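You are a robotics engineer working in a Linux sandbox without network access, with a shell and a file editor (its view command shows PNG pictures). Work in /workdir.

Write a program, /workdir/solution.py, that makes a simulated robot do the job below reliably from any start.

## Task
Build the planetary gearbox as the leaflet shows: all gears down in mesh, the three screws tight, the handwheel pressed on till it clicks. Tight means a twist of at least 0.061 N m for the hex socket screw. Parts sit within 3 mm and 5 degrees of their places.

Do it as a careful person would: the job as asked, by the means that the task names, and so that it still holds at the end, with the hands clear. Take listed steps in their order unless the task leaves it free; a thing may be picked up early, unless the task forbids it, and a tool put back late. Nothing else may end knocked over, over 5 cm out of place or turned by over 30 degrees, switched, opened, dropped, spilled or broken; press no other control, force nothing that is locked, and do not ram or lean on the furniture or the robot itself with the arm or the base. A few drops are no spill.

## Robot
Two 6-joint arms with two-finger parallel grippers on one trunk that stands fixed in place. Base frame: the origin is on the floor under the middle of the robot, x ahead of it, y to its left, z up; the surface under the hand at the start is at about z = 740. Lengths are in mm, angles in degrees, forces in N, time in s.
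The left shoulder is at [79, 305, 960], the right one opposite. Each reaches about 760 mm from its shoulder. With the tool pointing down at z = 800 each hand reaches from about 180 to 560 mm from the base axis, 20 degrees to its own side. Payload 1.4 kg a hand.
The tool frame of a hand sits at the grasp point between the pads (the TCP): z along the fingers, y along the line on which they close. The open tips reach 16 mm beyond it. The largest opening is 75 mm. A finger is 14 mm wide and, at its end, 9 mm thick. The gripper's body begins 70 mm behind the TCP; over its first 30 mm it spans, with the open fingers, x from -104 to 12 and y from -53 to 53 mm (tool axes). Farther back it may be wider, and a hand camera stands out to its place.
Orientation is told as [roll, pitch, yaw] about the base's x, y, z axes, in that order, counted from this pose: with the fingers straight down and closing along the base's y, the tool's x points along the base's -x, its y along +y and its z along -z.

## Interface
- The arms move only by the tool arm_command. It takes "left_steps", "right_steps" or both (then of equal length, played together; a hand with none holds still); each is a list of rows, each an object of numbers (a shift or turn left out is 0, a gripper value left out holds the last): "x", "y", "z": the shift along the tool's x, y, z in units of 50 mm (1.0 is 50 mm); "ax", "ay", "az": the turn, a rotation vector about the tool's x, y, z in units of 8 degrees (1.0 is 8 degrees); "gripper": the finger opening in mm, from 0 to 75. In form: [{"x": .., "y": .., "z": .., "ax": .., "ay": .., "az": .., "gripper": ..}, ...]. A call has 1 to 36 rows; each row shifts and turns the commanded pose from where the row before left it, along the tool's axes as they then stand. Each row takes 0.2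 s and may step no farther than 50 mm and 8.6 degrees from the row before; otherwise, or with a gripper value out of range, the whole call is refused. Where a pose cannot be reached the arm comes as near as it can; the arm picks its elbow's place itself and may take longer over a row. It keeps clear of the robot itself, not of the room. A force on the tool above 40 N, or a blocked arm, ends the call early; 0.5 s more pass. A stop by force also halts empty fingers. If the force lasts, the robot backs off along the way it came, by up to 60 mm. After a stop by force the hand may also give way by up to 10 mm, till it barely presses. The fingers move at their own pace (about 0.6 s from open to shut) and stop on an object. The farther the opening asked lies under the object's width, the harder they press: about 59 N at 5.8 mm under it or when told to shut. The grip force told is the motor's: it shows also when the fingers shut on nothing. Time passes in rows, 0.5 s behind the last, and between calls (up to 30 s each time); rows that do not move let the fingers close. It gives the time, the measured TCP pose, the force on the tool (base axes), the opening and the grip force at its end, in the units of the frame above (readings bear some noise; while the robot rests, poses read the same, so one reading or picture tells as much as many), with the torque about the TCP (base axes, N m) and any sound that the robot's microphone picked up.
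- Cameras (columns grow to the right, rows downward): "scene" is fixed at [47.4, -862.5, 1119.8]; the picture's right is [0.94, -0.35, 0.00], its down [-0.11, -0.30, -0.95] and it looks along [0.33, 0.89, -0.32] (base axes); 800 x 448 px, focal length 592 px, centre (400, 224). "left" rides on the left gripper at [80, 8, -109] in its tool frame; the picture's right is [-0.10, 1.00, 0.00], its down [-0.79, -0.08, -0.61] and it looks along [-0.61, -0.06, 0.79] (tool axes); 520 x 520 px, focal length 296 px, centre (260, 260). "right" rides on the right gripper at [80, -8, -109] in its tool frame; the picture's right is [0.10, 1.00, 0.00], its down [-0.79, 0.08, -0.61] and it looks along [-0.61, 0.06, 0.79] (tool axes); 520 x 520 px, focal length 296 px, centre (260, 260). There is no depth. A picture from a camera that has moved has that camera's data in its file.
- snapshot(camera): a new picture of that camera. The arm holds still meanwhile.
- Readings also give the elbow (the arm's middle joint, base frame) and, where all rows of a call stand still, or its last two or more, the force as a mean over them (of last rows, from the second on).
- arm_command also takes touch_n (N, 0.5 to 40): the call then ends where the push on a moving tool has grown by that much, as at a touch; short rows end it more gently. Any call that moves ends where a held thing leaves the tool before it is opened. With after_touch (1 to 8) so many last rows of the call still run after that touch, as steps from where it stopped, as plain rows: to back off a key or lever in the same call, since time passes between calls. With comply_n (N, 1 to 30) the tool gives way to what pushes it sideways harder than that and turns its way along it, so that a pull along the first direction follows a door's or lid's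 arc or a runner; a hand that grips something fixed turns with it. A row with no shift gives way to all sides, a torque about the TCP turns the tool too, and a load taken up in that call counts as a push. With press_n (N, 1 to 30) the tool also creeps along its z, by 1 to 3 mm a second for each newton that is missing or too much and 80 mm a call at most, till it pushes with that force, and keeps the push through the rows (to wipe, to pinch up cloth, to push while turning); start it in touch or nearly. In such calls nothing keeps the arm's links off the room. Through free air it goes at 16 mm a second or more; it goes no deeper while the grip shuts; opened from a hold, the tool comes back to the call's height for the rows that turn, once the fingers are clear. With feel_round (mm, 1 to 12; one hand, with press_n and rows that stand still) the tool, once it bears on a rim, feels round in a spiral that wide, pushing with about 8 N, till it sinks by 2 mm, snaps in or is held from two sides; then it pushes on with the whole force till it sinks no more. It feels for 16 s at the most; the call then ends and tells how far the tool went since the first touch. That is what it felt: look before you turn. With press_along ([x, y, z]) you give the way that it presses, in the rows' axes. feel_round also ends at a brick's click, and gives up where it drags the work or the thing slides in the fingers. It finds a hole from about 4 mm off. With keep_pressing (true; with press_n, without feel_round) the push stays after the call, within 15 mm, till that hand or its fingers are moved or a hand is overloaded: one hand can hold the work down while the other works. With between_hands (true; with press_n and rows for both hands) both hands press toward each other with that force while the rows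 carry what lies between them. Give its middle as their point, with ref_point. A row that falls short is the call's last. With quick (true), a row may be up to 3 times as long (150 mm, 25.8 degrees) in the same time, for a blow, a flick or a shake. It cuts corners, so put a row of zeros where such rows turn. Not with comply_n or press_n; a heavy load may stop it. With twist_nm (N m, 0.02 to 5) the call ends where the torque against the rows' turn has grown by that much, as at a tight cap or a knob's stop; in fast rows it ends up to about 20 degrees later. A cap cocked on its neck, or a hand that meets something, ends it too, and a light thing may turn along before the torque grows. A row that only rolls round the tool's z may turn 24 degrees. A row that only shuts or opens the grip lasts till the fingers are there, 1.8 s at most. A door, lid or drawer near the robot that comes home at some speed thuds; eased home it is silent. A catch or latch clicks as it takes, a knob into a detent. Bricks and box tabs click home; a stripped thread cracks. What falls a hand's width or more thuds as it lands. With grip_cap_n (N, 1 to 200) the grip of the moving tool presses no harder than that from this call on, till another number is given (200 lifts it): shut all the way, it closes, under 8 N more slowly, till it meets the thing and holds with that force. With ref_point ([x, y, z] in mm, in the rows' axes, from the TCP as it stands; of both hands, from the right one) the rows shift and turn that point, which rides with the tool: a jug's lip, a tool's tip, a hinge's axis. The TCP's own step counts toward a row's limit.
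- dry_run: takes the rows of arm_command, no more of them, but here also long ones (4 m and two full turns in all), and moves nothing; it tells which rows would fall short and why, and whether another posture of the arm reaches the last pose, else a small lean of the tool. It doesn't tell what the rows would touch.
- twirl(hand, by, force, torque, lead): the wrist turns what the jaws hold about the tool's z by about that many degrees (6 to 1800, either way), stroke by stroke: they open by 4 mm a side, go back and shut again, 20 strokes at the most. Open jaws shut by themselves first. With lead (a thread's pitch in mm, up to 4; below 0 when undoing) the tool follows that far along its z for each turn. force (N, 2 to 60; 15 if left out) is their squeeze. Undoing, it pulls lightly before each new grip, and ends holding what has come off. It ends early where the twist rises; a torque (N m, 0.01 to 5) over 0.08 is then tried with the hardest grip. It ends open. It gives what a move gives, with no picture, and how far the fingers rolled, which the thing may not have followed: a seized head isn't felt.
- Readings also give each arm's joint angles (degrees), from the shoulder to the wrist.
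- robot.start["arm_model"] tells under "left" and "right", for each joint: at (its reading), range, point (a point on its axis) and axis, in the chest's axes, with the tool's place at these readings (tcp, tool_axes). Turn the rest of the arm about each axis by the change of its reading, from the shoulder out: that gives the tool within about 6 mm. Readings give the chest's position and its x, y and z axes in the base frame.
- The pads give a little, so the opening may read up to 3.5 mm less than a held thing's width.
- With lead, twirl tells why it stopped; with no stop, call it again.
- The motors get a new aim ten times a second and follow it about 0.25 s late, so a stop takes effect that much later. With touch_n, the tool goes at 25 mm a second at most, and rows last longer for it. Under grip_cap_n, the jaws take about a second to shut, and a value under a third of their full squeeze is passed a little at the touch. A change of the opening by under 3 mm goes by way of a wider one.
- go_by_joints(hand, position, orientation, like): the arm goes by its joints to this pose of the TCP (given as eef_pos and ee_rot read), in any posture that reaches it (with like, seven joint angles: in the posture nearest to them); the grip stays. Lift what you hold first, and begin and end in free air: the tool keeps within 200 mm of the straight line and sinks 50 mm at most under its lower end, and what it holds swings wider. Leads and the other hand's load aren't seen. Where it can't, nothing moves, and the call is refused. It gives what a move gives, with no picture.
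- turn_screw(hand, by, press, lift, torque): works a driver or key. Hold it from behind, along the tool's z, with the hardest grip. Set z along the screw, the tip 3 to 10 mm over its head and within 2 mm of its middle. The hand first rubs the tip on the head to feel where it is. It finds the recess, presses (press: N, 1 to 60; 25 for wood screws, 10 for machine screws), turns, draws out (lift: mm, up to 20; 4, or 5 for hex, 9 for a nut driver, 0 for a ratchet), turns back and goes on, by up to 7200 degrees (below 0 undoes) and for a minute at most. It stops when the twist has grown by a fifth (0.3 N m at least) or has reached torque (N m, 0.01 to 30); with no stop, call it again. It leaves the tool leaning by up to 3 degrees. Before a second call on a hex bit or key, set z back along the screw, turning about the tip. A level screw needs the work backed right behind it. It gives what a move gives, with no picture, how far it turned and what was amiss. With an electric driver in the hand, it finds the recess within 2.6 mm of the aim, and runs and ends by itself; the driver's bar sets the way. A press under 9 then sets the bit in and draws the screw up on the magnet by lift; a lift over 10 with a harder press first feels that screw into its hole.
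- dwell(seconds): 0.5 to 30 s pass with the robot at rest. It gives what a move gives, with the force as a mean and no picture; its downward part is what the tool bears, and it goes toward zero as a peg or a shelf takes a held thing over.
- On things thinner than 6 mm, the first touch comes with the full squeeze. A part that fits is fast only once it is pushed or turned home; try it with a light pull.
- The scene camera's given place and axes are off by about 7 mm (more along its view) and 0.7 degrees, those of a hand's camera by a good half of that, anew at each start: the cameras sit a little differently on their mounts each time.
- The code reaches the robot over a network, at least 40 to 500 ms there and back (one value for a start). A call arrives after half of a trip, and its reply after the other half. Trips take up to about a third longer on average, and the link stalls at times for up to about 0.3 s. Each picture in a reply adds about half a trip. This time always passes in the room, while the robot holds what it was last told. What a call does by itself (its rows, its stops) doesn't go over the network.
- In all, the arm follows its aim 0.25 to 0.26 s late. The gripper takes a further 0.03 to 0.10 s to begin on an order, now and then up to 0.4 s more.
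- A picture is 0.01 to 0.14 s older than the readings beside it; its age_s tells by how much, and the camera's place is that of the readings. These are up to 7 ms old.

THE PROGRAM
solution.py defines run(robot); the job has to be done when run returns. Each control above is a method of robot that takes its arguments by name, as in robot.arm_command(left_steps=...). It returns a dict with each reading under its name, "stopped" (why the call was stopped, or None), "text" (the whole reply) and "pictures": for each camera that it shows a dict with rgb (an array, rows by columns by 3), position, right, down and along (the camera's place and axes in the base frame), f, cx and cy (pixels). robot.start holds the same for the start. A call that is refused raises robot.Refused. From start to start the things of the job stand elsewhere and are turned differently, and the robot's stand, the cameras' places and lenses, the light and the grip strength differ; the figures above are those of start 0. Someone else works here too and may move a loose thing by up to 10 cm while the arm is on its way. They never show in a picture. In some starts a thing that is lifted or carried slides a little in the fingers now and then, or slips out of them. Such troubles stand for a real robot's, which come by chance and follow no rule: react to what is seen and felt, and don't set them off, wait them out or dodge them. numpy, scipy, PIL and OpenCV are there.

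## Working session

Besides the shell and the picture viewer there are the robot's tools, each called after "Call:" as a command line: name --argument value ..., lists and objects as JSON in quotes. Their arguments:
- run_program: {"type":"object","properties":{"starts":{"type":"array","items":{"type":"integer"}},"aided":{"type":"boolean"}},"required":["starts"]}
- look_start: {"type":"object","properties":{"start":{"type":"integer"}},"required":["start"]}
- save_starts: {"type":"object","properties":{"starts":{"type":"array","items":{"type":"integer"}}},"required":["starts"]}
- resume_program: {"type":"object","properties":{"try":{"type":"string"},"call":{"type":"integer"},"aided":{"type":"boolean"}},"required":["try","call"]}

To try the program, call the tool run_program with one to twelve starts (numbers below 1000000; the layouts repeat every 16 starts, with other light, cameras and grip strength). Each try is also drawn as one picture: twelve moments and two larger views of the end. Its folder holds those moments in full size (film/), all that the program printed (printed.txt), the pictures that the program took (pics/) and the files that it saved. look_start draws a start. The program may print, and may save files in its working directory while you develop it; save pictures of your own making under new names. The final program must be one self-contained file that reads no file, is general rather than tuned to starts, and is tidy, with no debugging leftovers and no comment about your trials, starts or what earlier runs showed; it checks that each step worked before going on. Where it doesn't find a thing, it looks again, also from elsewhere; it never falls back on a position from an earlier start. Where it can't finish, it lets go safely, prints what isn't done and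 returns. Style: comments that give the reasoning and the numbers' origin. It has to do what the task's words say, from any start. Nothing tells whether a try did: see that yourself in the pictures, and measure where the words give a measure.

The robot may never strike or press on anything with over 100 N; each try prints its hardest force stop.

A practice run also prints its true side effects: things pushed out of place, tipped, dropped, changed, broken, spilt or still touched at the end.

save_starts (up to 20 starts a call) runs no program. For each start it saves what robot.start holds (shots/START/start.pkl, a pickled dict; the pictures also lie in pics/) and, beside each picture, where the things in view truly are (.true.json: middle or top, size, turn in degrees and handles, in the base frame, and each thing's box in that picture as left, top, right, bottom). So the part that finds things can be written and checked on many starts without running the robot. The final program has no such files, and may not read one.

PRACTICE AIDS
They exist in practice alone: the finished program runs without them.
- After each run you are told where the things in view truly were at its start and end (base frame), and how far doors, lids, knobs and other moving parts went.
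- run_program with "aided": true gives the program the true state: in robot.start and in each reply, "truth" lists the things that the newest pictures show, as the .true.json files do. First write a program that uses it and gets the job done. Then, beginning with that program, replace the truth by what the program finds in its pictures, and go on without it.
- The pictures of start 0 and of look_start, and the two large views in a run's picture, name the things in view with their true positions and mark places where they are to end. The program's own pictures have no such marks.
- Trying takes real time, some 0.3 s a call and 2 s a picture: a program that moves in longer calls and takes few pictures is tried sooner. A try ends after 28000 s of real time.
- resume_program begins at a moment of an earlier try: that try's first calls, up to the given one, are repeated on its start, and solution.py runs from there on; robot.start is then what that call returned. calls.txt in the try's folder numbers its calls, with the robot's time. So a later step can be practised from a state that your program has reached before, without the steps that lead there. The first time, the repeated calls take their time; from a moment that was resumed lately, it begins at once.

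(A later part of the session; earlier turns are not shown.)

Call:
run_program --starts '[144,145,147,149,150,151,152,154,155,157,158,159]'

```text
start 144: the program ran to its end; ended at 2640 s after 1620 calls; force stops 0; side effects: none; picture: runs/030_start144/film.png
truly, at the start (base frame, mm): gearbox base middle [278.0, -87.0, 754.0], turned -42.0 degrees; ball bearing middle [435.0, -194.0, 761.0], turned -90.0 degrees; planet gear middle [556.0, 236.0, 747.0], turned 148.0 degrees; ball bearing middle [412.0, -239.0, 755.0], turned -126.0 degrees; planet gear middle [356.0, 292.0, 747.0], turned -170.0 degrees; ball bearing middle [410.0, -290.0, 755.0], turned -114.0 degrees; planet gear middle [422.0, -78.0, 747.0], turned 123.0 degrees; sun gear middle [510.0, -401.0, 759.0], turned 83.0 degrees; ring gear middle [319.0, 171.0, 747.0], turned -108.0 degrees; three-armed keeper middle [482.0, 54.0, 744.0], turned -51.0 degrees; hex socket screw middle [454.0, -136.0, 747.0], turned 66.0 degrees; hex socket screw middle [326.0, -407.0, 747.0], turned 27.0 degrees; handwheel middle [310.0, -266.0, 748.0], turned 153.0 degrees; tee handle hex key middle [420.0, -341.0, 813.0], turned 0.0 degrees; planetary gearbox leaflet middle [667.0, -130.0, 873.0], turned -88.0 degrees
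truly, at the end (base frame, mm): gearbox base middle [269.0, -91.0, 754.0], turned -56.0 degrees; planet gear middle [293.0, -75.0, 758.0], turned 90.0 degrees; planet gear middle [272.0, -120.0, 758.0], turned 116.0 degrees; planet gear middle [242.0, -77.0, 758.0], turned 50.0 degrees; sun gear middle [269.0, -91.0, 770.0], turned 113.0 degrees; ring gear middle [267.0, -90.0, 757.0], turned 154.0 degrees; three-armed keeper middle [270.0, -102.0, 770.0], turned -176.0 degrees; hex socket screw middle [294.0, -74.0, 772.0], turned -115.0 degrees; hex socket screw middle [242.0, -78.0, 772.0], turned -155.0 degrees; hex socket screw middle [271.0, -121.0, 772.0], turned 37.0 degrees; handwheel middle [269.0, -91.0, 787.0], turned 175.0 degrees; tee handle hex key middle [420.0, -341.0, 813.0], turned 0.0 degrees; model plinth middle [371.0, 462.0, 749.0], turned -90.0 degrees; shoulder rib middle [287.0, 709.0, 776.0], turned -90.0 degrees; belly rib middle [399.0, 711.0, 785.0], turned -90.0 degrees; hind leg piece middle [455.0, 717.0, 790.0], turned -90.0 degrees
A step failed: the keeper did not go down.
A step failed: the lying screw is not where it was.
A step failed: the screw did not go down.
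A step failed: the screw did not go down.
The gearbox is built.

start 145: the program ran to its end; ended at 1691 s after 958 calls; force stops 0; side effects: none; picture: runs/030_start145/film.png
truly, at the start (base frame, mm): gearbox base middle [408.0, -127.0, 754.0], turned -94.0 degrees; ball bearing middle [485.0, -244.0, 761.0], turned -90.0 degrees; planet gear middle [379.0, 258.0, 747.0], turned -116.0 degrees; ball bearing middle [457.0, -285.0, 755.0], turned -86.0 degrees; planet gear middle [575.0, 200.0, 747.0], turned -175.0 degrees; ball bearing middle [470.0, -350.0, 755.0], turned -88.0 degrees; planet gear middle [534.0, 137.0, 747.0], turned 127.0 degrees; sun gear middle [543.0, -255.0, 759.0], turned -139.0 degrees; ring gear middle [350.0, 53.0, 747.0], turned 61.0 degrees; three-armed keeper middle [502.0, 5.0, 744.0], turned -180.0 degrees; hex socket screw middle [530.0, -140.0, 747.0], turned -85.0 degrees; hex socket screw middle [461.0, -450.0, 747.0], turned -52.0 degrees; hex socket screw middle [379.0, -247.0, 747.0], turned -123.0 degrees; handwheel middle [327.0, -299.0, 748.0], turned 128.0 degrees; tee handle hex key middle [470.0, -391.0, 813.0], turned 0.0 degrees; model plinth middle [421.0, 412.0, 749.0], turned -90.0 degrees
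truly, at the end (base frame, mm): gearbox base middle [404.0, -130.0, 754.0], turned -96.0 degrees; planet gear middle [433.0, -133.0, 758.0], turned 169.0 degrees; planet gear middle [391.0, -103.0, 758.0], turned 148.0 degrees; planet gear middle [385.0, -155.0, 758.0], turned 86.0 degrees; sun gear middle [403.0, -131.0, 770.0], turned 167.0 degrees; ring gear middle [403.0, -130.0, 757.0], turned 40.0 degrees; three-armed keeper middle [399.0, -120.0, 770.0], turned 24.0 degrees; hex socket screw middle [433.0, -133.0, 772.0], turned -27.0 degrees; hex socket screw middle [386.0, -155.0, 772.0], turned 31.0 degrees; hex socket screw middle [391.0, -103.0, 772.0], turned -134.0 degrees; handwheel middle [403.0, -131.0, 787.0], turned 123.0 degrees; tee handle hex key middle [470.0, -391.0, 813.0], turned 0.0 degrees; model plinth middle [421.0, 412.0, 749.0], turned -90.0 degrees; shoulder rib middle [337.0, 659.0, 776.0], turned -90.0 degrees; hind leg piece middle [505.0, 667.0, 790.0], turned -90.0 degrees; small tail bone middle [337.0, 733.0, 767.0], turned -90.0 degrees
The gearbox is built.

start 147: the program ran to its end; ended at 1983 s after 1222 calls; force stops 0; side effects: none; picture: runs/030_start147/film.png
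truly, at the start (base frame, mm): gearbox base middle [382.0, 57.0, 754.0], turned -88.0 degrees; ball bearing middle [445.0, -86.0, 755.0], turned -94.0 degrees; planet gear middle [355.0, 392.0, 747.0], turned 59.0 degrees; ball bearing middle [485.0, -90.0, 761.0], turned -90.0 degrees; planet gear middle [544.0, 347.0, 747.0], turned -126.0 degrees; ball bearing middle [485.0, -136.0, 761.0], turned -90.0 degrees; planet gear middle [598.0, 418.0, 747.0], turned -65.0 degrees; sun gear middle [487.0, 59.0, 759.0], turned 108.0 degrees; ring gear middle [340.0, 233.0, 747.0], turned -82.0 degrees; three-armed keeper middle [537.0, 163.0, 744.0], turned -27.0 degrees; hex socket screw middle [288.0, 8.0, 747.0], turned -36.0 degrees; hex socket screw middle [550.0, 1.0, 747.0], turned -120.0 degrees; hex socket screw middle [451.0, 165.0, 747.0], turned -92.0 degrees; handwheel middle [327.0, -63.0, 748.0], turned 49.0 degrees; tee handle hex key middle [470.0, -191.0, 813.0], turned 0.0 degrees; model plinth middle [421.0, 612.0, 749.0], turned -90.0 degrees
truly, at the end (base frame, mm): gearbox base middle [381.0, 54.0, 754.0], turned -87.0 degrees; planet gear middle [368.0, 27.0, 758.0], turned -47.0 degrees; planet gear middle [366.0, 79.0, 758.0], turned 149.0 degrees; planet gear middle [412.0, 56.0, 758.0], turned 12.0 degrees; sun gear middle [381.0, 54.0, 770.0], turned 156.0 degrees; ring gear middle [383.0, 54.0, 757.0], turned -103.0 degrees; three-armed keeper middle [393.0, 54.0, 770.0], turned -87.0 degrees; hex socket screw middle [367.0, 28.0, 772.0], turned -51.0 degrees; hex socket screw middle [411.0, 56.0, 772.0], turned -149.0 degrees; hex socket screw middle [365.0, 79.0, 772.0], turned -143.0 degrees; handwheel middle [381.0, 54.0, 787.0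], turned 102.0 degrees; tee handle hex key middle [470.0, -191.0, 813.0], turned 0.0 degrees; model plinth middle [421.0, 612.0, 749.0], turned -90.0 degrees
A step failed: the screw did not go down.
A step failed: the screw did not go down.
The gearbox is built.

start 149: the program ran to its end; ended at 1639 s after 937 calls; force stops 0; side effects: none; picture: runs/030_start149/film.png
truly, at the start (base frame, mm): gearbox base middle [308.0, -25.0, 754.0], turned -88.0 degrees; ball bearing middle [411.0, -146.0, 755.0], turned -98.0 degrees; planet gear middle [453.0, 345.0, 747.0], turned 84.0 degrees; ball bearing middle [390.0, -193.0, 755.0], turned -89.0 degrees; planet gear middle [410.0, 268.0, 747.0], turned 50.0 degrees; ball bearing middle [438.0, -222.0, 759.0], turned -85.0 degrees; planet gear middle [464.0, 69.0, 747.0], turned -100.0 degrees; sun gear middle [287.0, -231.0, 759.0], turned -109.0 degrees; ring gear middle [300.0, 152.0, 747.0], turned -96.0 degrees; three-armed keeper middle [469.0, -33.0, 744.0], turned -28.0 degrees; hex socket screw middle [467.0, -134.0, 747.0], turned -132.0 degrees; hex socket screw middle [542.0, -140.0, 747.0], turned 54.0 degrees; hex socket screw middle [404.0, 55.0, 747.0], turned 38.0 degrees; handwheel middle [511.0, -239.0, 748.0], turned 46.0 degrees; tee handle hex key middle [420.0, -291.0, 813.0], turned 0.0 degrees; planetary gearbox leaflet middle [689.0, -50.0, 873.0], turned -83.0 degrees
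truly, at the end (base frame, mm): gearbox base middle [306.0, -24.0, 754.0], turned -89.0 degrees; planet gear middle [335.0, -24.0, 758.0], turned 74.0 degrees; planet gear middle [290.0, -50.0, 758.0], turned -28.0 degrees; planet gear middle [290.0, 1.0, 758.0], turned -127.0 degrees; sun gear middle [305.0, -24.0, 770.0], turned -93.0 degrees; ring gear middle [305.0, -24.0, 757.0], turned -104.0 degrees; three-armed keeper middle [299.0, -14.0, 770.0], turned 31.0 degrees; hex socket screw middle [291.0, -51.0, 772.0], turned -22.0 degrees; hex socket screw middle [336.0, -24.0, 772.0], turned 13.0 degrees; handwheel middle [305.0, -24.0, 787.0], turned 47.0 degrees; tee handle hex key middle [420.0, -291.0, 813.0], turned 0.0 degrees; model plinth middle [371.0, 512.0, 749.0], turned -90.0 degrees; shoulder rib middle [287.0, 759.0, 776.0], turned -90.0 degrees; belly rib middle [399.0, 761.0, 785.0], turned -90.0 degrees
The gearbox is built.

start 150: the program ran to its end; ended at 2293 s after 1477 calls; force stops 0; side effects: none; picture: runs/030_start150/film.png
truly, at the start (base frame, mm): gearbox base middle [269.0, -142.0, 754.0], turned 117.0 degrees; ball bearing middle [418.0, -203.0, 755.0], turned -91.0 degrees; planet gear middle [376.0, 229.0, 747.0], turned -86.0 degrees; ball bearing middle [396.0, -297.0, 755.0], turned -99.0 degrees; planet gear middle [402.0, -102.0, 747.0], turned 127.0 degrees; ball bearing middle [406.0, -245.0, 755.0], turned -98.0 degrees; planet gear middle [536.0, 209.0, 747.0], turned -173.0 degrees; sun gear middle [532.0, -136.0, 759.0], turned -129.0 degrees; ring gear middle [289.0, 75.0, 747.0], turned -83.0 degrees; three-armed keeper middle [481.0, 13.0, 744.0], turned -36.0 degrees;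 hex socket screw middle [538.0, -246.0, 747.0], turned 174.0 degrees; hex socket screw middle [388.0, 4.0, 747.0], turned -91.0 degrees; hex socket screw middle [426.0, 24.0, 743.0], turned -173.0 degrees; handwheel middle [328.0, -379.0, 748.0], turned 88.0 degrees; tee handle hex key middle [420.0, -341.0, 813.0], turned 0.0 degrees; model plinth middle [371.0, 462.0, 749.0], turned -90.0 degrees
truly, at the end (base frame, mm): gearbox base middle [255.0, -129.0, 754.0], turned 117.0 degrees; planet gear middle [280.0, -146.0, 758.0], turned -98.0 degrees; planet gear middle [228.0, -142.0, 758.0], turned 143.0 degrees; planet gear middle [257.0, -99.0, 758.0], turned 121.0 degrees; sun gear middle [255.0, -129.0, 770.0], turned -104.0 degrees; ring gear middle [255.0, -130.0, 757.0], turned -25.0 degrees; three-armed keeper middle [244.0, -135.0, 770.0], turned 117.0 degrees; hex socket screw middle [228.0, -143.0, 772.0], turned 111.0 degrees; hex socket screw middle [280.0, -146.0, 772.0], turned -116.0 degrees; hex socket screw middle [257.0, -99.0, 772.0], turned -60.0 degrees; handwheel middle [255.0, -129.0, 787.0], turned -77.0 degrees; tee handle hex key middle [420.0, -341.0, 813.0], turned 0.0 degrees; model plinth middle [371.0, 462.0, 749.0], turned -90.0 degrees; shoulder rib middle [287.0, 709.0, 776.0], turned -90.0 degrees; belly rib middle [399.0, 711.0, 785.0], turned -90.0 degrees; hind leg piece middle [455.0, 717.0, 790.0], turned -90.0 degrees
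A step failed: the sun gear is not where it was.
A step failed: stopped in row 2 (right hand): the held thing left the tool; the commanded pose is now the measured one.
The gearbox is built.

start 151: the program ran to its end; ended at 1716 s after 954 calls; force stops 0; side effects: none; picture: runs/030_start151/film.png
truly, at the start (base frame, mm): gearbox base middle [352.0, 19.0, 754.0], turned 93.0 degrees; ball bearing middle [444.0, -111.0, 755.0], turned -97.0 degrees; planet gear middle [364.0, 316.0, 747.0], turned 92.0 degrees; ball bearing middle [485.0, -140.0, 761.0], turned -90.0 degrees; planet gear middle [477.0, 331.0, 747.0], turned -131.0 degrees; ball bearing middle [467.0, -197.0, 755.0], turned -112.0 degrees; planet gear middle [534.0, 25.0, 747.0], turned 49.0 degrees; sun gear middle [338.0, -89.0, 759.0], turned 148.0 degrees; ring gear middle [382.0, 194.0, 747.0], turned -103.0 degrees; three-armed keeper middle [526.0, 148.0, 744.0], turned 6.0 degrees; hex socket screw middle [486.0, 281.0, 747.0], turned -6.0 degrees; hex socket screw middle [477.0, 14.0, 747.0], turned 158.0 degrees; hex socket screw middle [558.0, -78.0, 747.0], turned -164.0 degrees; handwheel middle [387.0, -266.0, 748.0], turned 44.0 degrees; tee handle hex key middle [470.0, -241.0, 813.0], turned 0.0 degrees; planetary gearbox leaflet middle [721.0, 165.0, 873.0], turned -86.0 degrees
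truly, at the end (base frame, mm): gearbox base middle [349.0, 16.0, 754.0], turned 91.0 degrees; planet gear middle [364.0, -10.0, 758.0], turned 15.0 degrees; planet gear middle [363.0, 42.0, 758.0], turned -121.0 degrees; planet gear middle [319.0, 16.0, 758.0], turned -42.0 degrees; sun gear middle [349.0, 16.0, 770.0], turned -158.0 degrees; ring gear middle [348.0, 16.0, 757.0], turned -117.0 degrees; three-armed keeper middle [355.0, 6.0, 770.0], turned -148.0 degrees; hex socket screw middle [365.0, -10.0, 772.0], turned -89.0 degrees; hex socket screw middle [363.0, 42.0, 772.0], turned 57.0 degrees; hex socket screw middle [319.0, 15.0, 772.0], turned -44.0 degrees; handwheel middle [349.0, 16.0, 787.0], turned 55.0 degrees
The gearbox is built.

start 152: the program ran to its end; ended at 2684 s after 1941 calls; force stops 1, the hardest at 40 N; side effects: none; picture: runs/030_start152/film.png
truly, at the start (base frame, mm): gearbox base middle [245.0, -238.0, 754.0], turned -95.0 degrees; ball bearing middle [370.0, -251.0, 758.0], turned -85.0 degrees; planet gear middle [308.0, 165.0, 747.0], turned -65.0 degrees; ball bearing middle [346.0, -318.0, 755.0], turned -78.0 degrees; planet gear middle [272.0, 252.0, 747.0], turned 10.0 degrees; ball bearing middle [385.0, -336.0, 761.0], turned -90.0 degrees; planet gear middle [475.0, 100.0, 747.0], turned 141.0 degrees; sun gear middle [434.0, -316.0, 759.0], turned -42.0 degrees; ring gear middle [256.0, 20.0, 747.0], turned -77.0 degrees; three-armed keeper middle [443.0, -18.0, 744.0], turned -24.0 degrees; hex socket screw middle [467.0, -214.0, 747.0], turned 50.0 degrees; hex socket screw middle [311.0, -80.0, 747.0], turned -19.0 degrees; hex socket screw middle [450.0, -166.0, 747.0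], turned -168.0 degrees; handwheel middle [202.0, -366.0, 748.0], turned -29.0 degrees; tee handle hex key middle [370.0, -391.0, 813.0], turned 0.0 degrees; planetary gearbox leaflet middle [626.0, -64.0, 873.0], turned -91.0 degrees
truly, at the end (base frame, mm): gearbox base middle [237.0, -233.0, 754.0], turned -94.0 degrees; planet gear middle [224.0, -206.0, 758.0], turned -68.0 degrees; planet gear middle [267.0, -235.0, 758.0], turned -13.0 degrees; planet gear middle [220.0, -258.0, 758.0], turned 148.0 degrees; sun gear middle [237.0, -233.0, 770.0], turned -39.0 degrees; ring gear middle [236.0, -234.0, 757.0], turned -85.0 degrees; three-armed keeper middle [232.0, -222.0, 770.0], turned 26.0 degrees; hex socket screw middle [221.0, -258.0, 772.0], turned -52.0 degrees; hex socket screw middle [267.0, -235.0, 772.0], turned -58.0 degrees; hex socket screw middle [224.0, -206.0, 772.0], turned 161.0 degrees; handwheel middle [237.0, -233.0, 787.0], turned -63.0 degrees; tee handle hex key middle [370.0, -391.0, 813.0], turned 0.0 degrees; model plinth middle [321.0, 412.0, 749.0], turned -90.0 degrees; belly rib middle [349.0, 661.0, 785.0], turned -90.0 degrees; hind leg piece middle [405.0, 667.0, 790.0], turned -90.0 degrees; plywood dinosaur leaflet middle [595.0, 540.0, 873.0], turned -90.0 degrees
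A step failed: the ring gear did not go down.
A step failed: stopped in row 1 (right hand): the force on the tool passed its limit at 40 N (the readings are from after the stop); the commanded pose is now the measured one.
The gearbox is built.

start 154: the program ran to its end; ended at 1648 s after 988 calls; force stops 0; side effects: none; picture: runs/030_start154/film.png
truly, at the start (base frame, mm): gearbox base middle [345.0, 2.0, 754.0], turned 91.0 degrees; ball bearing middle [485.0, -144.0, 761.0], turned -90.0 degrees; planet gear middle [449.0, 290.0, 747.0], turned 94.0 degrees; ball bearing middle [445.0, -171.0, 755.0], turned -80.0 degrees; planet gear middle [470.0, 52.0, 747.0], turned 11.0 degrees; ball bearing middle [444.0, -246.0, 755.0], turned -79.0 degrees; planet gear middle [482.0, 156.0, 747.0], turned 26.0 degrees; sun gear middle [335.0, -302.0, 759.0], turned 52.0 degrees; ring gear middle [349.0, 157.0, 747.0], turned -95.0 degrees; three-armed keeper middle [352.0, -152.0, 744.0], turned 47.0 degrees; hex socket screw middle [403.0, -305.0, 747.0], turned -129.0 degrees; hex socket screw middle [346.0, -234.0, 747.0], turned -19.0 degrees; hex socket screw middle [461.0, -82.0, 747.0], turned 124.0 degrees; handwheel middle [591.0, -221.0, 748.0], turned -27.0 degrees; tee handle hex key middle [470.0, -291.0, 813.0], turned 0.0 degrees; planetary gearbox leaflet middle [713.0, 133.0, 873.0], turned -100.0 degrees
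truly, at the end (base frame, mm): gearbox base middle [344.0, 3.0, 754.0], turned 91.0 degrees; planet gear middle [358.0, -22.0, 758.0], turned 52.0 degrees; planet gear middle [313.0, 3.0, 758.0], turned 72.0 degrees; planet gear middle [358.0, 29.0, 758.0], turned 75.0 degrees; sun gear middle [343.0, 3.0, 770.0], turned 148.0 degrees; ring gear middle [342.0, 3.0, 757.0], turned -96.0 degrees; three-armed keeper middle [331.0, 3.0, 770.0], turned 90.0 degrees; hex socket screw middle [314.0, 3.0, 772.0], turned 3.0 degrees; hex socket screw middle [358.0, 29.0, 772.0], turned 0.0 degrees; hex socket screw middle [359.0, -23.0, 772.0], turned 112.0 degrees; handwheel middle [343.0, 3.0, 787.0], turned 62.0 degrees; model plinth middle [421.0, 512.0, 749.0], turned -90.0 degrees
A step failed: the planet is not where it was.
The gearbox is built.

start 155: the program ran to its end; ended at 1206 s after 674 calls; force stops 0; side effects: none; picture: runs/030_start155/film.png
truly, at the start (base frame, mm): gearbox base middle [411.0, 16.0, 754.0], turned -90.0 degrees; ball bearing middle [495.0, -143.0, 755.0], turned -91.0 degrees; planet gear middle [384.0, 309.0, 747.0], turned 170.0 degrees; ball bearing middle [538.0, -111.0, 755.0], turned -93.0 degrees; planet gear middle [492.0, 357.0, 747.0], turned 61.0 degrees; ball bearing middle [505.0, -198.0, 755.0], turned -63.0 degrees; planet gear middle [555.0, 213.0, 747.0], turned -65.0 degrees; sun gear middle [433.0, -115.0, 759.0], turned 61.0 degrees; ring gear middle [403.0, 170.0, 747.0], turned 100.0 degrees; three-armed keeper middle [597.0, 78.0, 744.0], turned -87.0 degrees; hex socket screw middle [345.0, -221.0, 747.0], turned 154.0 degrees; hex socket screw middle [593.0, -216.0,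 747.0], turned 32.0 degrees; handwheel middle [608.0, -85.0, 748.0], turned -18.0 degrees; tee handle hex key middle [520.0, -241.0, 813.0], turned 0.0 degrees; model plinth middle [471.0, 562.0, 749.0], turned -90.0 degrees
truly, at the end (base frame, mm): gearbox base middle [408.0, 16.0, 754.0], turned -90.0 degrees; planet gear middle [393.0, -10.0, 758.0], turned 66.0 degrees; planet gear middle [438.0, 16.0, 758.0], turned 47.0 degrees; planet gear middle [393.0, 42.0, 758.0], turned -31.0 degrees; sun gear middle [408.0, 16.0, 770.0], turned 96.0 degrees; ring gear middle [408.0, 16.0, 757.0], turned 37.0 degrees; three-armed keeper middle [420.0, 16.0, 770.0], turned -90.0 degrees; handwheel middle [608.0, -85.0, 748.0], turned -18.0 degrees; tee handle hex key middle [520.0, -241.0, 813.0], turned 0.0 degrees; model plinth middle [474.0, 562.0, 749.0], turned -92.0 degrees
A step failed: the screw is not where it was.
A step failed: no hand can take the lying screw.
A step failed: no hand can take the lying screw.
A step failed: the lying screw is not in the fingers.
A step failed: no hand can take the lying screw.
A step failed: the lying screw is not in the fingers.
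Giving up: one step failed six times.
Not done: 1 x screw to put in, 1 x handwheel to put in, 2 x screw to tighten

start 157: the program ran to its end; ended at 2543 s after 1386 calls; force stops 1, the hardest at 40 N; side effects: none; picture: runs/030_start157/film.png
truly, at the start (base frame, mm): gearbox base middle [384.0, -102.0, 754.0], turned -85.0 degrees; ball bearing middle [485.0, -194.0, 761.0], turned -90.0 degrees; planet gear middle [331.0, 252.0, 747.0], turned 119.0 degrees; ball bearing middle [464.0, -241.0, 755.0], turned -86.0 degrees; planet gear middle [399.0, 260.0, 747.0], turned -12.0 degrees; ball bearing middle [470.0, -301.0, 755.0], turned -81.0 degrees; planet gear middle [480.0, 190.0, 747.0], turned -170.0 degrees; sun gear middle [390.0, -227.0, 759.0], turned -127.0 degrees; ring gear middle [347.0, 137.0, 747.0], turned 80.0 degrees; three-armed keeper middle [516.0, 41.0, 744.0], turned -31.0 degrees; hex socket screw middle [507.0, -57.0, 747.0], turned -137.0 degrees; hex socket screw middle [508.0, -94.0, 747.0], turned -114.0 degrees; hex socket screw middle [343.0, -9.0, 747.0], turned -2.0 degrees; handwheel middle [302.0, -298.0, 748.0], turned 176.0 degrees; tee handle hex key middle [470.0, -341.0, 813.0], turned 0.0 degrees; planetary gearbox leaflet middle [739.0, -110.0, 873.0], turned -95.0 degrees
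truly, at the end (base frame, mm): gearbox base middle [382.0, -103.0, 754.0], turned -86.0 degrees; planet gear middle [364.0, -79.0, 758.0], turned 55.0 degrees; planet gear middle [411.0, -102.0, 758.0], turned -90.0 degrees; planet gear middle [368.0, -130.0, 758.0], turned -108.0 degrees; sun gear middle [381.0, -103.0, 770.0], turned -84.0 degrees; ring gear middle [381.0, -105.0, 757.0], turned -42.0 degrees; three-armed keeper middle [393.0, -103.0, 770.0], turned -86.0 degrees; hex socket screw middle [365.0, -134.0, 777.0], turned 47.0 degrees; hex socket screw middle [411.0, -101.0, 772.0], turned -138.0 degrees; hex socket screw middle [365.0, -78.0, 772.0], turned -41.0 degrees; handwheel middle [302.0, -298.0, 748.0], turned 176.0 degrees; tee handle hex key middle [470.0, -341.0, 813.0], turned 0.0 degrees; model plinth middle [421.0, 462.0, 749.0], turned -90.0 degrees; belly rib middle [449.0, 711.0, 785.0], turned -90.0 degrees; hind leg piece middle [505.0, 717.0, 790.0], turned -90.0 degrees
A step failed: stopped in row 1 (right hand): the force on the tool passed its limit at 40 N (the readings are from after the stop); the commanded pose is now the measured one.
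A step failed: the fingers did not get hold of a screw's head.
A step failed: the fingers did not get hold of a screw's head.
A step failed: the fingers did not get hold of a screw's head.
A step failed: the fingers did not get hold of a screw's head.
A step failed: the fingers did not get hold of a screw's head.
Giving up: one step failed six times.
Not done: 1 x handwheel to put in, 1 x screw to tighten

start 158: the program ran to its end; ended at 1625 s after 959 calls; force stops 0; side effects: none; picture: runs/030_start158/film.png
truly, at the start (base frame, mm): gearbox base middle [346.0, -159.0, 754.0], turned 9.0 degrees; ball bearing middle [485.0, -194.0, 761.0], turned -90.0 degrees; planet gear middle [331.0, -31.0, 747.0], turned -31.0 degrees; ball bearing middle [485.0, -240.0, 761.0], turned -90.0 degrees; planet gear middle [466.0, 31.0, 747.0], turned 108.0 degrees; ball bearing middle [446.0, -277.0, 755.0], turned -85.0 degrees; planet gear middle [311.0, 249.0, 747.0], turned -100.0 degrees; sun gear middle [532.0, -215.0, 759.0], turned -125.0 degrees; ring gear middle [345.0, 128.0, 747.0], turned 8.0 degrees; three-armed keeper middle [512.0, -90.0, 744.0], turned -47.0 degrees; hex socket screw middle [406.0, -10.0, 747.0], turned 26.0 degrees; hex socket screw middle [560.0, -257.0, 747.0], turned -38.0 degrees; hex socket screw middle [524.0, -287.0, 747.0], turned -12.0 degrees; handwheel middle [319.0, -288.0, 748.0], turned -129.0 degrees; tee handle hex key middle [470.0, -341.0, 813.0], turned 0.0 degrees; planetary gearbox leaflet middle [737.0, -93.0, 873.0], turned -80.0 degrees
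truly, at the end (base frame, mm): gearbox base middle [339.0, -161.0, 754.0], turned 7.0 degrees; planet gear middle [314.0, -179.0, 758.0], turned -53.0 degrees; planet gear middle [334.0, -131.0, 758.0], turned 30.0 degrees; planet gear middle [366.0, -173.0, 758.0], turned 167.0 degrees; sun gear middle [338.0, -161.0, 770.0], turned -85.0 degrees; ring gear middle [338.0, -162.0, 757.0], turned 0.0 degrees; three-armed keeper middle [337.0, -149.0, 770.0], turned 7.0 degrees; hex socket screw middle [335.0, -131.0, 772.0], turned -13.0 degrees; hex socket screw middle [315.0, -179.0, 772.0], turned -101.0 degrees; hex socket screw middle [366.0, -172.0, 772.0], turned -18.0 degrees; handwheel middle [338.0, -161.0, 787.0], turned -145.0 degrees; tee handle hex key middle [470.0, -341.0, 813.0], turned 0.0 degrees; model plinth middle [421.0, 462.0, 749.0], turned -90.0 degrees; hind leg piece middle [505.0, 717.0, 790.0], turned -90.0 degrees
A step failed: the bearing is not where it was.
The gearbox is built.

start 159: the program ran to its end; ended at 1645 s after 957 calls; force stops 0; side effects: none; picture: runs/030_start159/film.png
truly, at the start (base frame, mm): gearbox base middle [357.0, 29.0, 754.0], turned -74.0 degrees; ball bearing middle [485.0, -94.0, 761.0], turned -90.0 degrees; planet gear middle [522.0, 312.0, 747.0], turned 133.0 degrees; ball bearing middle [440.0, -100.0, 755.0], turned -90.0 degrees; planet gear middle [487.0, 241.0, 747.0], turned 57.0 degrees; ball bearing middle [462.0, -171.0, 755.0], turned -91.0 degrees; planet gear middle [392.0, 382.0, 747.0], turned 9.0 degrees; sun gear middle [305.0, -275.0, 759.0], turned -106.0 degrees; ring gear middle [346.0, 238.0, 747.0], turned -103.0 degrees; three-armed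 keeper middle [517.0, 115.0, 744.0], turned -30.0 degrees; hex socket screw middle [485.0, -12.0, 747.0], turned -10.0 degrees; hex socket screw middle [323.0, -126.0, 747.0], turned -128.0 degrees; hex socket screw middle [481.0, 29.0, 747.0], turned 70.0 degrees; handwheel middle [543.0, -86.0, 748.0], turned 135.0 degrees; tee handle hex key middle [470.0, -241.0, 813.0], turned 0.0 degrees; planetary gearbox leaflet middle [695.0, 20.0, 873.0], turned -90.0 degrees
truly, at the end (base frame, mm): gearbox base middle [358.0, 30.0, 754.0], turned -73.0 degrees; planet gear middle [351.0, 1.0, 758.0], turned 59.0 degrees; planet gear middle [335.0, 50.0, 758.0], turned 23.0 degrees; planet gear middle [386.0, 38.0, 758.0], turned -2.0 degrees; sun gear middle [358.0, 30.0, 770.0], turned -62.0 degrees; ring gear middle [357.0, 29.0, 757.0], turned -158.0 degrees; three-armed keeper middle [355.0, 19.0, 770.0], turned 167.0 degrees; hex socket screw middle [351.0, 1.0, 772.0], turned -109.0 degrees; hex socket screw middle [336.0, 50.0, 772.0], turned 100.0 degrees; handwheel middle [358.0, 30.0, 787.0], turned 133.0 degrees; tee handle hex key middle [470.0, -241.0, 813.0], turned 0.0 degrees; model plinth middle [421.0, 562.0, 749.0], turned -90.0 degrees
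A step failed: the bearing is not where it was.
The gearbox is built.
```

```bash
cd /workdir; awk 'NR%8==0' mem.log | tr '\n' ';'; cp solution.py dev/solution_030.py; for s in 155 157; do echo; echo $s; grep -nE "^(==|!!)|heard|SLID|  head|maxrss| cut|^stock.*screw" runs/030_start$s/log.txt | cut -c1-150 | tail -42; done
```

```text
22:47:20 2015 12.22;22:55:21 1676 2.34;23:03:21 1656 2.06;23:11:22 1806 1.07;23:19:22 1812 1.42;23:27:22 2760 0.94;23:35:22 2931 0.61;23:43:23 3297 0.08;23:51:23 3458 0.37;23:59:23 3574 0.06;
155
38:stock screw [335.1 -231.6 740.0] 0.94 0.00
39:stock screw [583.2 -229.2 740.0] 0.93 0.00
40:stock screw [500.8 97.7 740.0] 0.91 0.00
41:== bearing [528.9 -122.5 752.0] direct right 0 0.31 0.01 0.33 0.31 t 109.30
67:== bearing [486.5 -153.1 752.0] direct right 0 0.00 0.01 0.01 0.00 t 179.60
91:== bearing [494.3 -209.0 752.0] direct right 0 3.27 0.09 3.42 2.36 t 218.30
109:== sun gear [425.2 -124.6 740.0] direct right 0 0.03 1.77 1.81 0.03 t 258.50
135:== planet [551.7 203.4 740.0] direct left 0 0.28 0.10 0.40 0.08 t 302.20
165:== planet [382.7 302.9 740.0] direct left 0 0.00 0.03 0.12 0.00 t 348.60
201:== planet [490.0 348.0 740.0] direct left 0 0.00 0.10 0.10 0.00 t 391.50
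243:== ring gear [399.8 163.3 740.0] direct left 0 0.00 0.02 0.14 0.00 t 435.40
282:== keeper [580.5 66.4 740.0] relay left 28 0.03 0.56 inf 1.29 t 482.30
295:== keeper [414.5 314.8 740.0] direct left 0 0.00 0.56 0.56 0.00 t 521.60
318:== screw [500.8 97.7 740.0] direct left 0 0.10 0.00 0.10 0.10 t 562.10
345:== screw [335.1 -231.6 740.0] direct right 0 0.00 0.00 0.00 0.00 t 605.30
372:== screw [583.2 -229.2 740.0] relay right -21 0.55 0.18 5.36 1.26 t 652.90
379:!! trouble the screw is not where it was
392:stock lying screw [640.1 -282.7 740.0] 0.02 132.00
393:!! trouble no hand can take the lying screw
406:stock lying screw [641.0 -285.1 740.0] 0.24 150.00
407:!! trouble no hand can take the lying screw
419:stock lying screw [641.4 -282.3 740.0] 0.04 126.00
420:== lying screw [641.4 -282.3 740.0] relay right 35 6.94 0.45 inf 8.90 t 914.40
429:!! trouble the lying screw is not in the fingers
441:stock lying screw [643.2 -287.2 740.0] 0.20 132.00
442:!! trouble no hand can take the lying screw
454:stock lying screw [485.0 639.4 740.0] 0.10 84.00
455:== lying screw [485.0 639.4 740.0] direct left 45 0.11 0.46 0.56 0.81 t 1122.10
471:!! trouble the lying screw is not in the fingers
472:maxrss MB 212.37 cpu 262.59

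157
38:stock screw [494.1 -71.6 740.0] 0.98 0.00
39:stock screw [492.8 -109.1 740.0] 0.96 0.00
40:stock screw [331.5 -18.3 740.0] 0.53 0.00
41:== bearing [470.9 -209.8 752.0] direct right 0 0.30 0.01 0.31 0.30 t 116.40
66:== bearing [444.3 -254.3 752.0] direct right 0 0.00 0.00 0.00 0.00 t 190.00
102:== bearing [447.5 -314.2 752.0] direct right -7 3.27 0.04 3.82 1.44 t 245.10
120:== sun gear [370.4 -237.9 740.0] direct right 7 0.93 1.77 3.32 0.39 t 283.30
146:== planet [472.6 177.8 740.0] direct left 0 0.00 0.13 0.73 0.00 t 330.00
176:== planet [327.4 244.7 740.0] direct left 7 0.00 0.17 0.53 0.00 t 379.50
223:== planet [394.5 250.0 740.0] relay left 0 0.00 0.01 3.10 0.00 t 441.10
236:== planet [309.8 29.5 740.0] direct right 0 0.00 0.01 0.01 0.00 t 476.40
279:== ring gear [339.3 128.7 740.0] direct right 0 0.13 0.22 0.35 0.00 t 529.90
318:== keeper [500.2 16.0 740.0] relay left 21 0.05 0.49 4.56 0.75 t 583.60
331:== keeper [309.6 75.0 740.0] direct right 0 0.05 0.49 0.54 0.01 t 624.80
361:== screw [331.5 -18.3 740.0] direct right 0 0.00 0.00 0.00 0.00 t 688.70
388:== screw [492.8 -109.1 740.0] direct right 0 0.05 0.00 0.05 0.05 t 733.30
422:== screw [494.1 -71.6 740.0] direct right 0 0.16 0.01 0.18 0.08 t 796.40
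451:== tighten right 0 154 t 847.90
552:  head 0.06
553:== tighten right 0 210 t 1174.60
635:  head 0.35
636:== tighten right 7 217 t 1447.20
669:  cut stopped in row 1 (right hand): the force on the tool passed its limit at 40 N (the readings are from after the stop); the commanded pose is 
670:!! trouble stopped in row 1 (right hand): the force on the tool passed its limit at 40 N (the readings are from after the stop); the commanded pos
688:== tighten right 7 217 t 1565.10
729:!! trouble the fingers did not get hold of a screw's head
744:== tighten right 7 217 t 1765.10
785:!! trouble the fingers did not get hold of a screw's head
803:== tighten right 7 217 t 1969.60
844:!! trouble the fingers did not get hold of a screw's head
858:== tighten right 7 217 t 2174.10
899:!! trouble the fingers did not get hold of a screw's head
915:== tighten right 7 217 t 2376.00
956:!! trouble the fingers did not get hold of a screw's head
957:maxrss MB 218.30 cpu 416.45
```

```bash
cd /workdir; sed -n 636,700p runs/030_start157/log.txt | grep -v "^ base\|^ keeper" | cut -c1-150; sed -n 422,450p runs/030_start157/log.txt | grep "@\|built" | cut -c1-150;  sed -n 361,421p runs/030_start157/log.txt | grep "@\|built\|==" | cut -c1-150
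```

```text
== tighten right 7 217 t 1447.20
   # 121 head
  felt [-2.3 -4.4 -1.8] 7.85 2.77 [-0.1 0.7 4.4] t 1457.90
   # 122 head
  felt [-1.1 -2.1 -1.8] 7.88 2.69 [0.2 -0.6 3.7] t 1465.00
   # 123 head
  regrip [-0.4 -1.0 0.7] 5.68 2.74 [-0.6 -0.2 2.8] t 1472.90
   # 124 head
  regrip [0.2 0.9 0.3] 5.32 2.72 [-0.6 0.5 1.7] t 1480.90
   # 125 head
  regrip [1.0 0.3 -0.3] 4.63 3.00 [0.4 0.3 1.3] t 1491.10
   # 126 head
  regrip [0.1 -0.1 0.6] 5.51 3.08 [0.6 0.3 0.8] t 1500.60
   # 127 head
  regrip [-0.2 -0.2 0.2] 5.13 3.11 [0.0 0.2 1.1] t 1510.30
   # 128 head
  regrip [1.2 0.8 -0.6] 4.36 3.17 [1.0 0.1 0.6] t 1519.70
  cut stopped in row 1 (right hand): the force on the tool passed its limit at 40 N (the readings are from after the stop); the commanded pose is now 
!! trouble stopped in row 1 (right hand): the force on the tool passed its limit at 40 N (the readings are from after the stop); the commanded pose is
 spot [4.9 1.5 0.6] 0.96
board [444.7 -354.0 740.0] 0.00 [448.3 -356.7 740.0] -1.67 0.67 [445.5 -357.2 740.0] -1.60 0.85 [447.7 -355.4 740.0] -1.98 0.81 [444.7 -358.1 740.0] -
   judged lying screw [396.2 390.9 740.0] -180.00 0.69 0.68 0.34 0.75 6
   judged lying screw [456.5 388.9 740.0] -180.00 0.70 0.67 0.32 0.66 6
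   judged screw [451.9 518.1 740.0] 0.00 0.65 0.55 0.48 0.81 6
   judged lying screw [407.9 518.9 740.0] 0.00 0.65 0.61 0.29 0.78 6
   judged lying screw [431.6 529.2 740.0] -120.00 0.60 0.56 0.52 0.66 6
   judged screw [641.8 486.7 740.0] 0.00 0.60 0.55 6.34 0.47 5
   judged screw [680.6 500.9 740.0] 0.00 0.62 0.55 14.60 0.62 3
   judged screw [644.5 516.0 740.0] 0.00 0.61 0.51 6.13 0.24 5
   judged screw [679.5 485.5 740.0] 0.00 0.61 0.55 15.21 0.59 3
   judged lying screw [566.1 702.3 740.0] -144.00 0.42 0.41 2.86 0.17 3
   judged screw [680.3 515.3 740.0] 0.00 0.59 0.55 14.05 0.60 3
   judged screw [650.4 715.0 740.0] 0.00 0.68 0.51 14.71 0.25 2
stock handwheel [279.8 -307.0 740.0] 3.01 0.00
== tighten right 7 217 t 1565.10
   # 129 head
  felt [-0.9 -4.1 -2.1] 6.98 2.90 [-1.4 -1.3 4.2] t 1635.10
   # 130 head
  felt [-0.4 -0.2 -2.0] 7.37 2.82 [-0.8 -0.4 3.6] t 1642.60
   # 131 head
  regrip [0.4 -0.4 -0.2] 4.13 3.01 [0.8 0.3 1.9] t 1650.20
 @ trial [1.3 -0.8 45.3 -0.5 0.1 -0.2] [0.5 0.6 0.5 -0.6 0.0 0.0]
 @ in [0.2 0.6 31.7 -0.2 -0.0 -0.1] [0.3 0.8 4.4] aside [0.0 0.0 0.0] 0 0 0.40
 @ on [-0.3 1.4 30.5 -0.2 -0.0 -0.2] [1.1 0.6 9.9]
 @ on [-0.4 1.5 30.3 -0.1 -0.0 -0.2] [1.2 -0.4 11.7]
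 built screw [0.8 -0.2 0.0] 0.00 0.62 1.00
== screw [331.5 -18.3 740.0] direct right 0 0.00 0.00 0.00 0.00 t 688.70
 @ trial [-0.1 1.8 45.1 0.0 -0.3 0.2] [0.3 0.8 0.2 -0.3 0.0 0.0]
 @ in [0.5 -0.1 29.4 0.3 -0.2 0.3] [0.0 -0.8 0.4] aside [0.0 0.0 0.0] 0 0 0.40
 @ on [0.1 -0.1 27.8 0.3 -0.2 0.3] [-0.8 -0.8 8.0]
 built screw [-0.7 -0.3 0.0] 0.00 0.90 1.00
== screw [492.8 -109.1 740.0] direct right 0 0.05 0.00 0.05 0.05 t 733.30
 @ trial [0.1 1.3 44.6 0.3 -0.1 0.0] [0.2 0.8 0.2 -0.3 0.0 0.0]
 @ in [0.9 -0.5 31.0 -0.0 -0.3 0.1] [0.6 0.3 2.3] aside [0.0 0.0 0.0] 0 0 0.40
 @ on [1.1 -0.2 29.3 0.0 -0.2 -0.0] [2.2 0.8 10.1]
 built screw [-0.5 -0.3 0.0] 0.00 0.91 1.00
```

```bash
cd /workdir; grep -n -B28 "passed its limit" runs/030_start152/log.txt | grep -v " base\| keeper" | cut -c1-150 | head -30; grep -E "^(==|!!)|heard|SLID|  head" runs/030_start152/log.txt | cut -c1-120
```

```text
1355-   # 238 head
1358-  regrip [0.3 -0.1 0.8] 3.39 115.49 [0.4 -0.6 1.3] t 2405.70
1359-   # 239 head
1362-  regrip [-0.1 0.3 -0.1] 2.30 115.41 [0.1 -1.0 1.5] t 2410.80
1363-   stroke 1704.25 32.98 33.00  0.04 6.70 22.20
1364-   # 240 head
1367-  regrip [-0.2 0.2 -0.6] 2.08 115.34 [-0.3 -0.7 1.4] t 2424.20
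1368-   stroke 1737.24 32.88 33.00  0.04 7.20 42.60
1369-   # 241 head
1372-  regrip [-0.0 0.4 -0.4] 2.15 115.26 [-0.5 0.6 1.6] t 2437.60
1373-   stroke 1770.11 32.78 33.00  0.07 6.40 21.90
1374-   # 242 head
1377-  regrip [1.4 0.4 0.3] 2.68 115.28 [0.0 -0.1 1.8] t 2451.20
1378-   stroke 1802.89 32.33 33.00  0.04 6.80 43.90
1379-   # 243 head
1382-  regrip [-1.6 -0.4 0.5] 3.38 115.27 [-0.1 -0.4 0.6] t 2464.80
1383:  cut stopped in row 1 (right hand): the force on the tool passed its limit at 40 N (the readings are from after the stop); the commanded pose is
1384:!! trouble stopped in row 1 (right hand): the force on the tool passed its limit at 40 N (the readings are from after the stop); the commanded po
== bearing [368.2 -254.4 752.0] direct right 0 0.29 0.04 0.34 0.12 t 90.90
== bearing [325.0 -150.9 740.0] direct right 0 0.00 0.04 0.04 0.00 t 146.30
== bearing [342.9 -321.6 752.0] direct right -7 0.00 1.46 1.47 0.00 t 176.30
== bearing [385.6 -341.4 752.0] direct right -7 2.25 1.74 3.99 2.24 t 213.00
== sun gear [431.0 -320.5 740.0] direct right 0 0.00 2.07 2.08 0.00 t 257.60
== planet [308.8 164.7 740.0] direct right -7 0.58 4.12 4.70 0.00 t 295.40
== planet [472.8 100.0 740.0] relay left 0 0.06 4.38 13.97 0.06 t 336.60
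== planet [340.3 -46.3 740.0] direct right -7 0.00 4.38 4.38 0.00 t 369.00
== planet [273.8 253.3 740.0] relay left 0 0.10 0.54 inf 0.10 t 459.10
== planet [340.3 -45.9 740.0] direct right -7 0.00 0.54 0.54 0.00 t 495.00
== ring gear [256.6 19.0 740.0] direct right -7 0.37 1.26 1.64 0.00 t 539.00
!! trouble the ring gear did not go down
== ring gear [282.4 14.1 740.0] direct right -7 0.26 0.81 1.06 0.00 t 773.60
== keeper [437.4 -29.4 740.0] direct right 0 0.37 0.92 1.29 0.12 t 855.50
== screw [311.3 -82.7 740.0] direct right 0 0.00 0.00 0.00 0.00 t 892.70
== screw [449.7 -170.2 740.0] direct right 0 0.00 0.21 0.21 0.00 t 930.50
== screw [466.4 -218.5 740.0] direct right -7 0.17 0.50 0.67 0.09 t 967.70
== tighten right 0 196 t 1005.70
  head -0.10
== tighten right 0 49 t 1247.10
  head 0.40
== tighten right -7 42 t 1840.50
!! trouble stopped in row 1 (right hand): the force on the tool passed its limit at 40 N (the readings are from after th
== tighten right -7 42 t 2497.90
  head -0.01
== handwheel [198.6 -369.5 740.0] direct right -14 2.74 0.31 5.04 3.06 t 2645.30
  heard snap
```

```bash
cd /workdir; sed -n 636,670p runs/030_start157/log.txt | grep  "stroke\|regrip\|felt" | cut -c1-150; tail -n +1 runs/030_start157/calls.txt | awk '$2>1515 && $2<1530'; cd dev; python3 sn.py 030_start157 110 300 4 84-87 121 122 123 124 127 128 129 131
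```

```text
  felt [-2.3 -4.4 -1.8] 7.85 2.77 [-0.1 0.7 4.4] t 1457.90
  felt [-1.1 -2.1 -1.8] 7.88 2.69 [0.2 -0.6 3.7] t 1465.00
  regrip [-0.4 -1.0 0.7] 5.68 2.74 [-0.6 -0.2 2.8] t 1472.90
  regrip [0.2 0.9 0.3] 5.32 2.72 [-0.6 0.5 1.7] t 1480.90
  regrip [1.0 0.3 -0.3] 4.63 3.00 [0.4 0.3 1.3] t 1491.10
  regrip [0.1 -0.1 0.6] 5.51 3.08 [0.6 0.3 0.8] t 1500.60
  regrip [-0.2 -0.2 0.2] 5.13 3.11 [0.0 0.2 1.1] t 1510.30
  regrip [1.2 0.8 -0.6] 4.36 3.17 [1.0 0.1 0.6] t 1519.70
823 1516.1 s arm_command
824 1517.1 s go_by_joints
825 1519.7 s arm_command
826 1520.0 s snapshot
827 1522.6 s arm_command
828 1523.8 s arm_command
829 1525.9 s arm_command
830 1527.5 s arm_command
```

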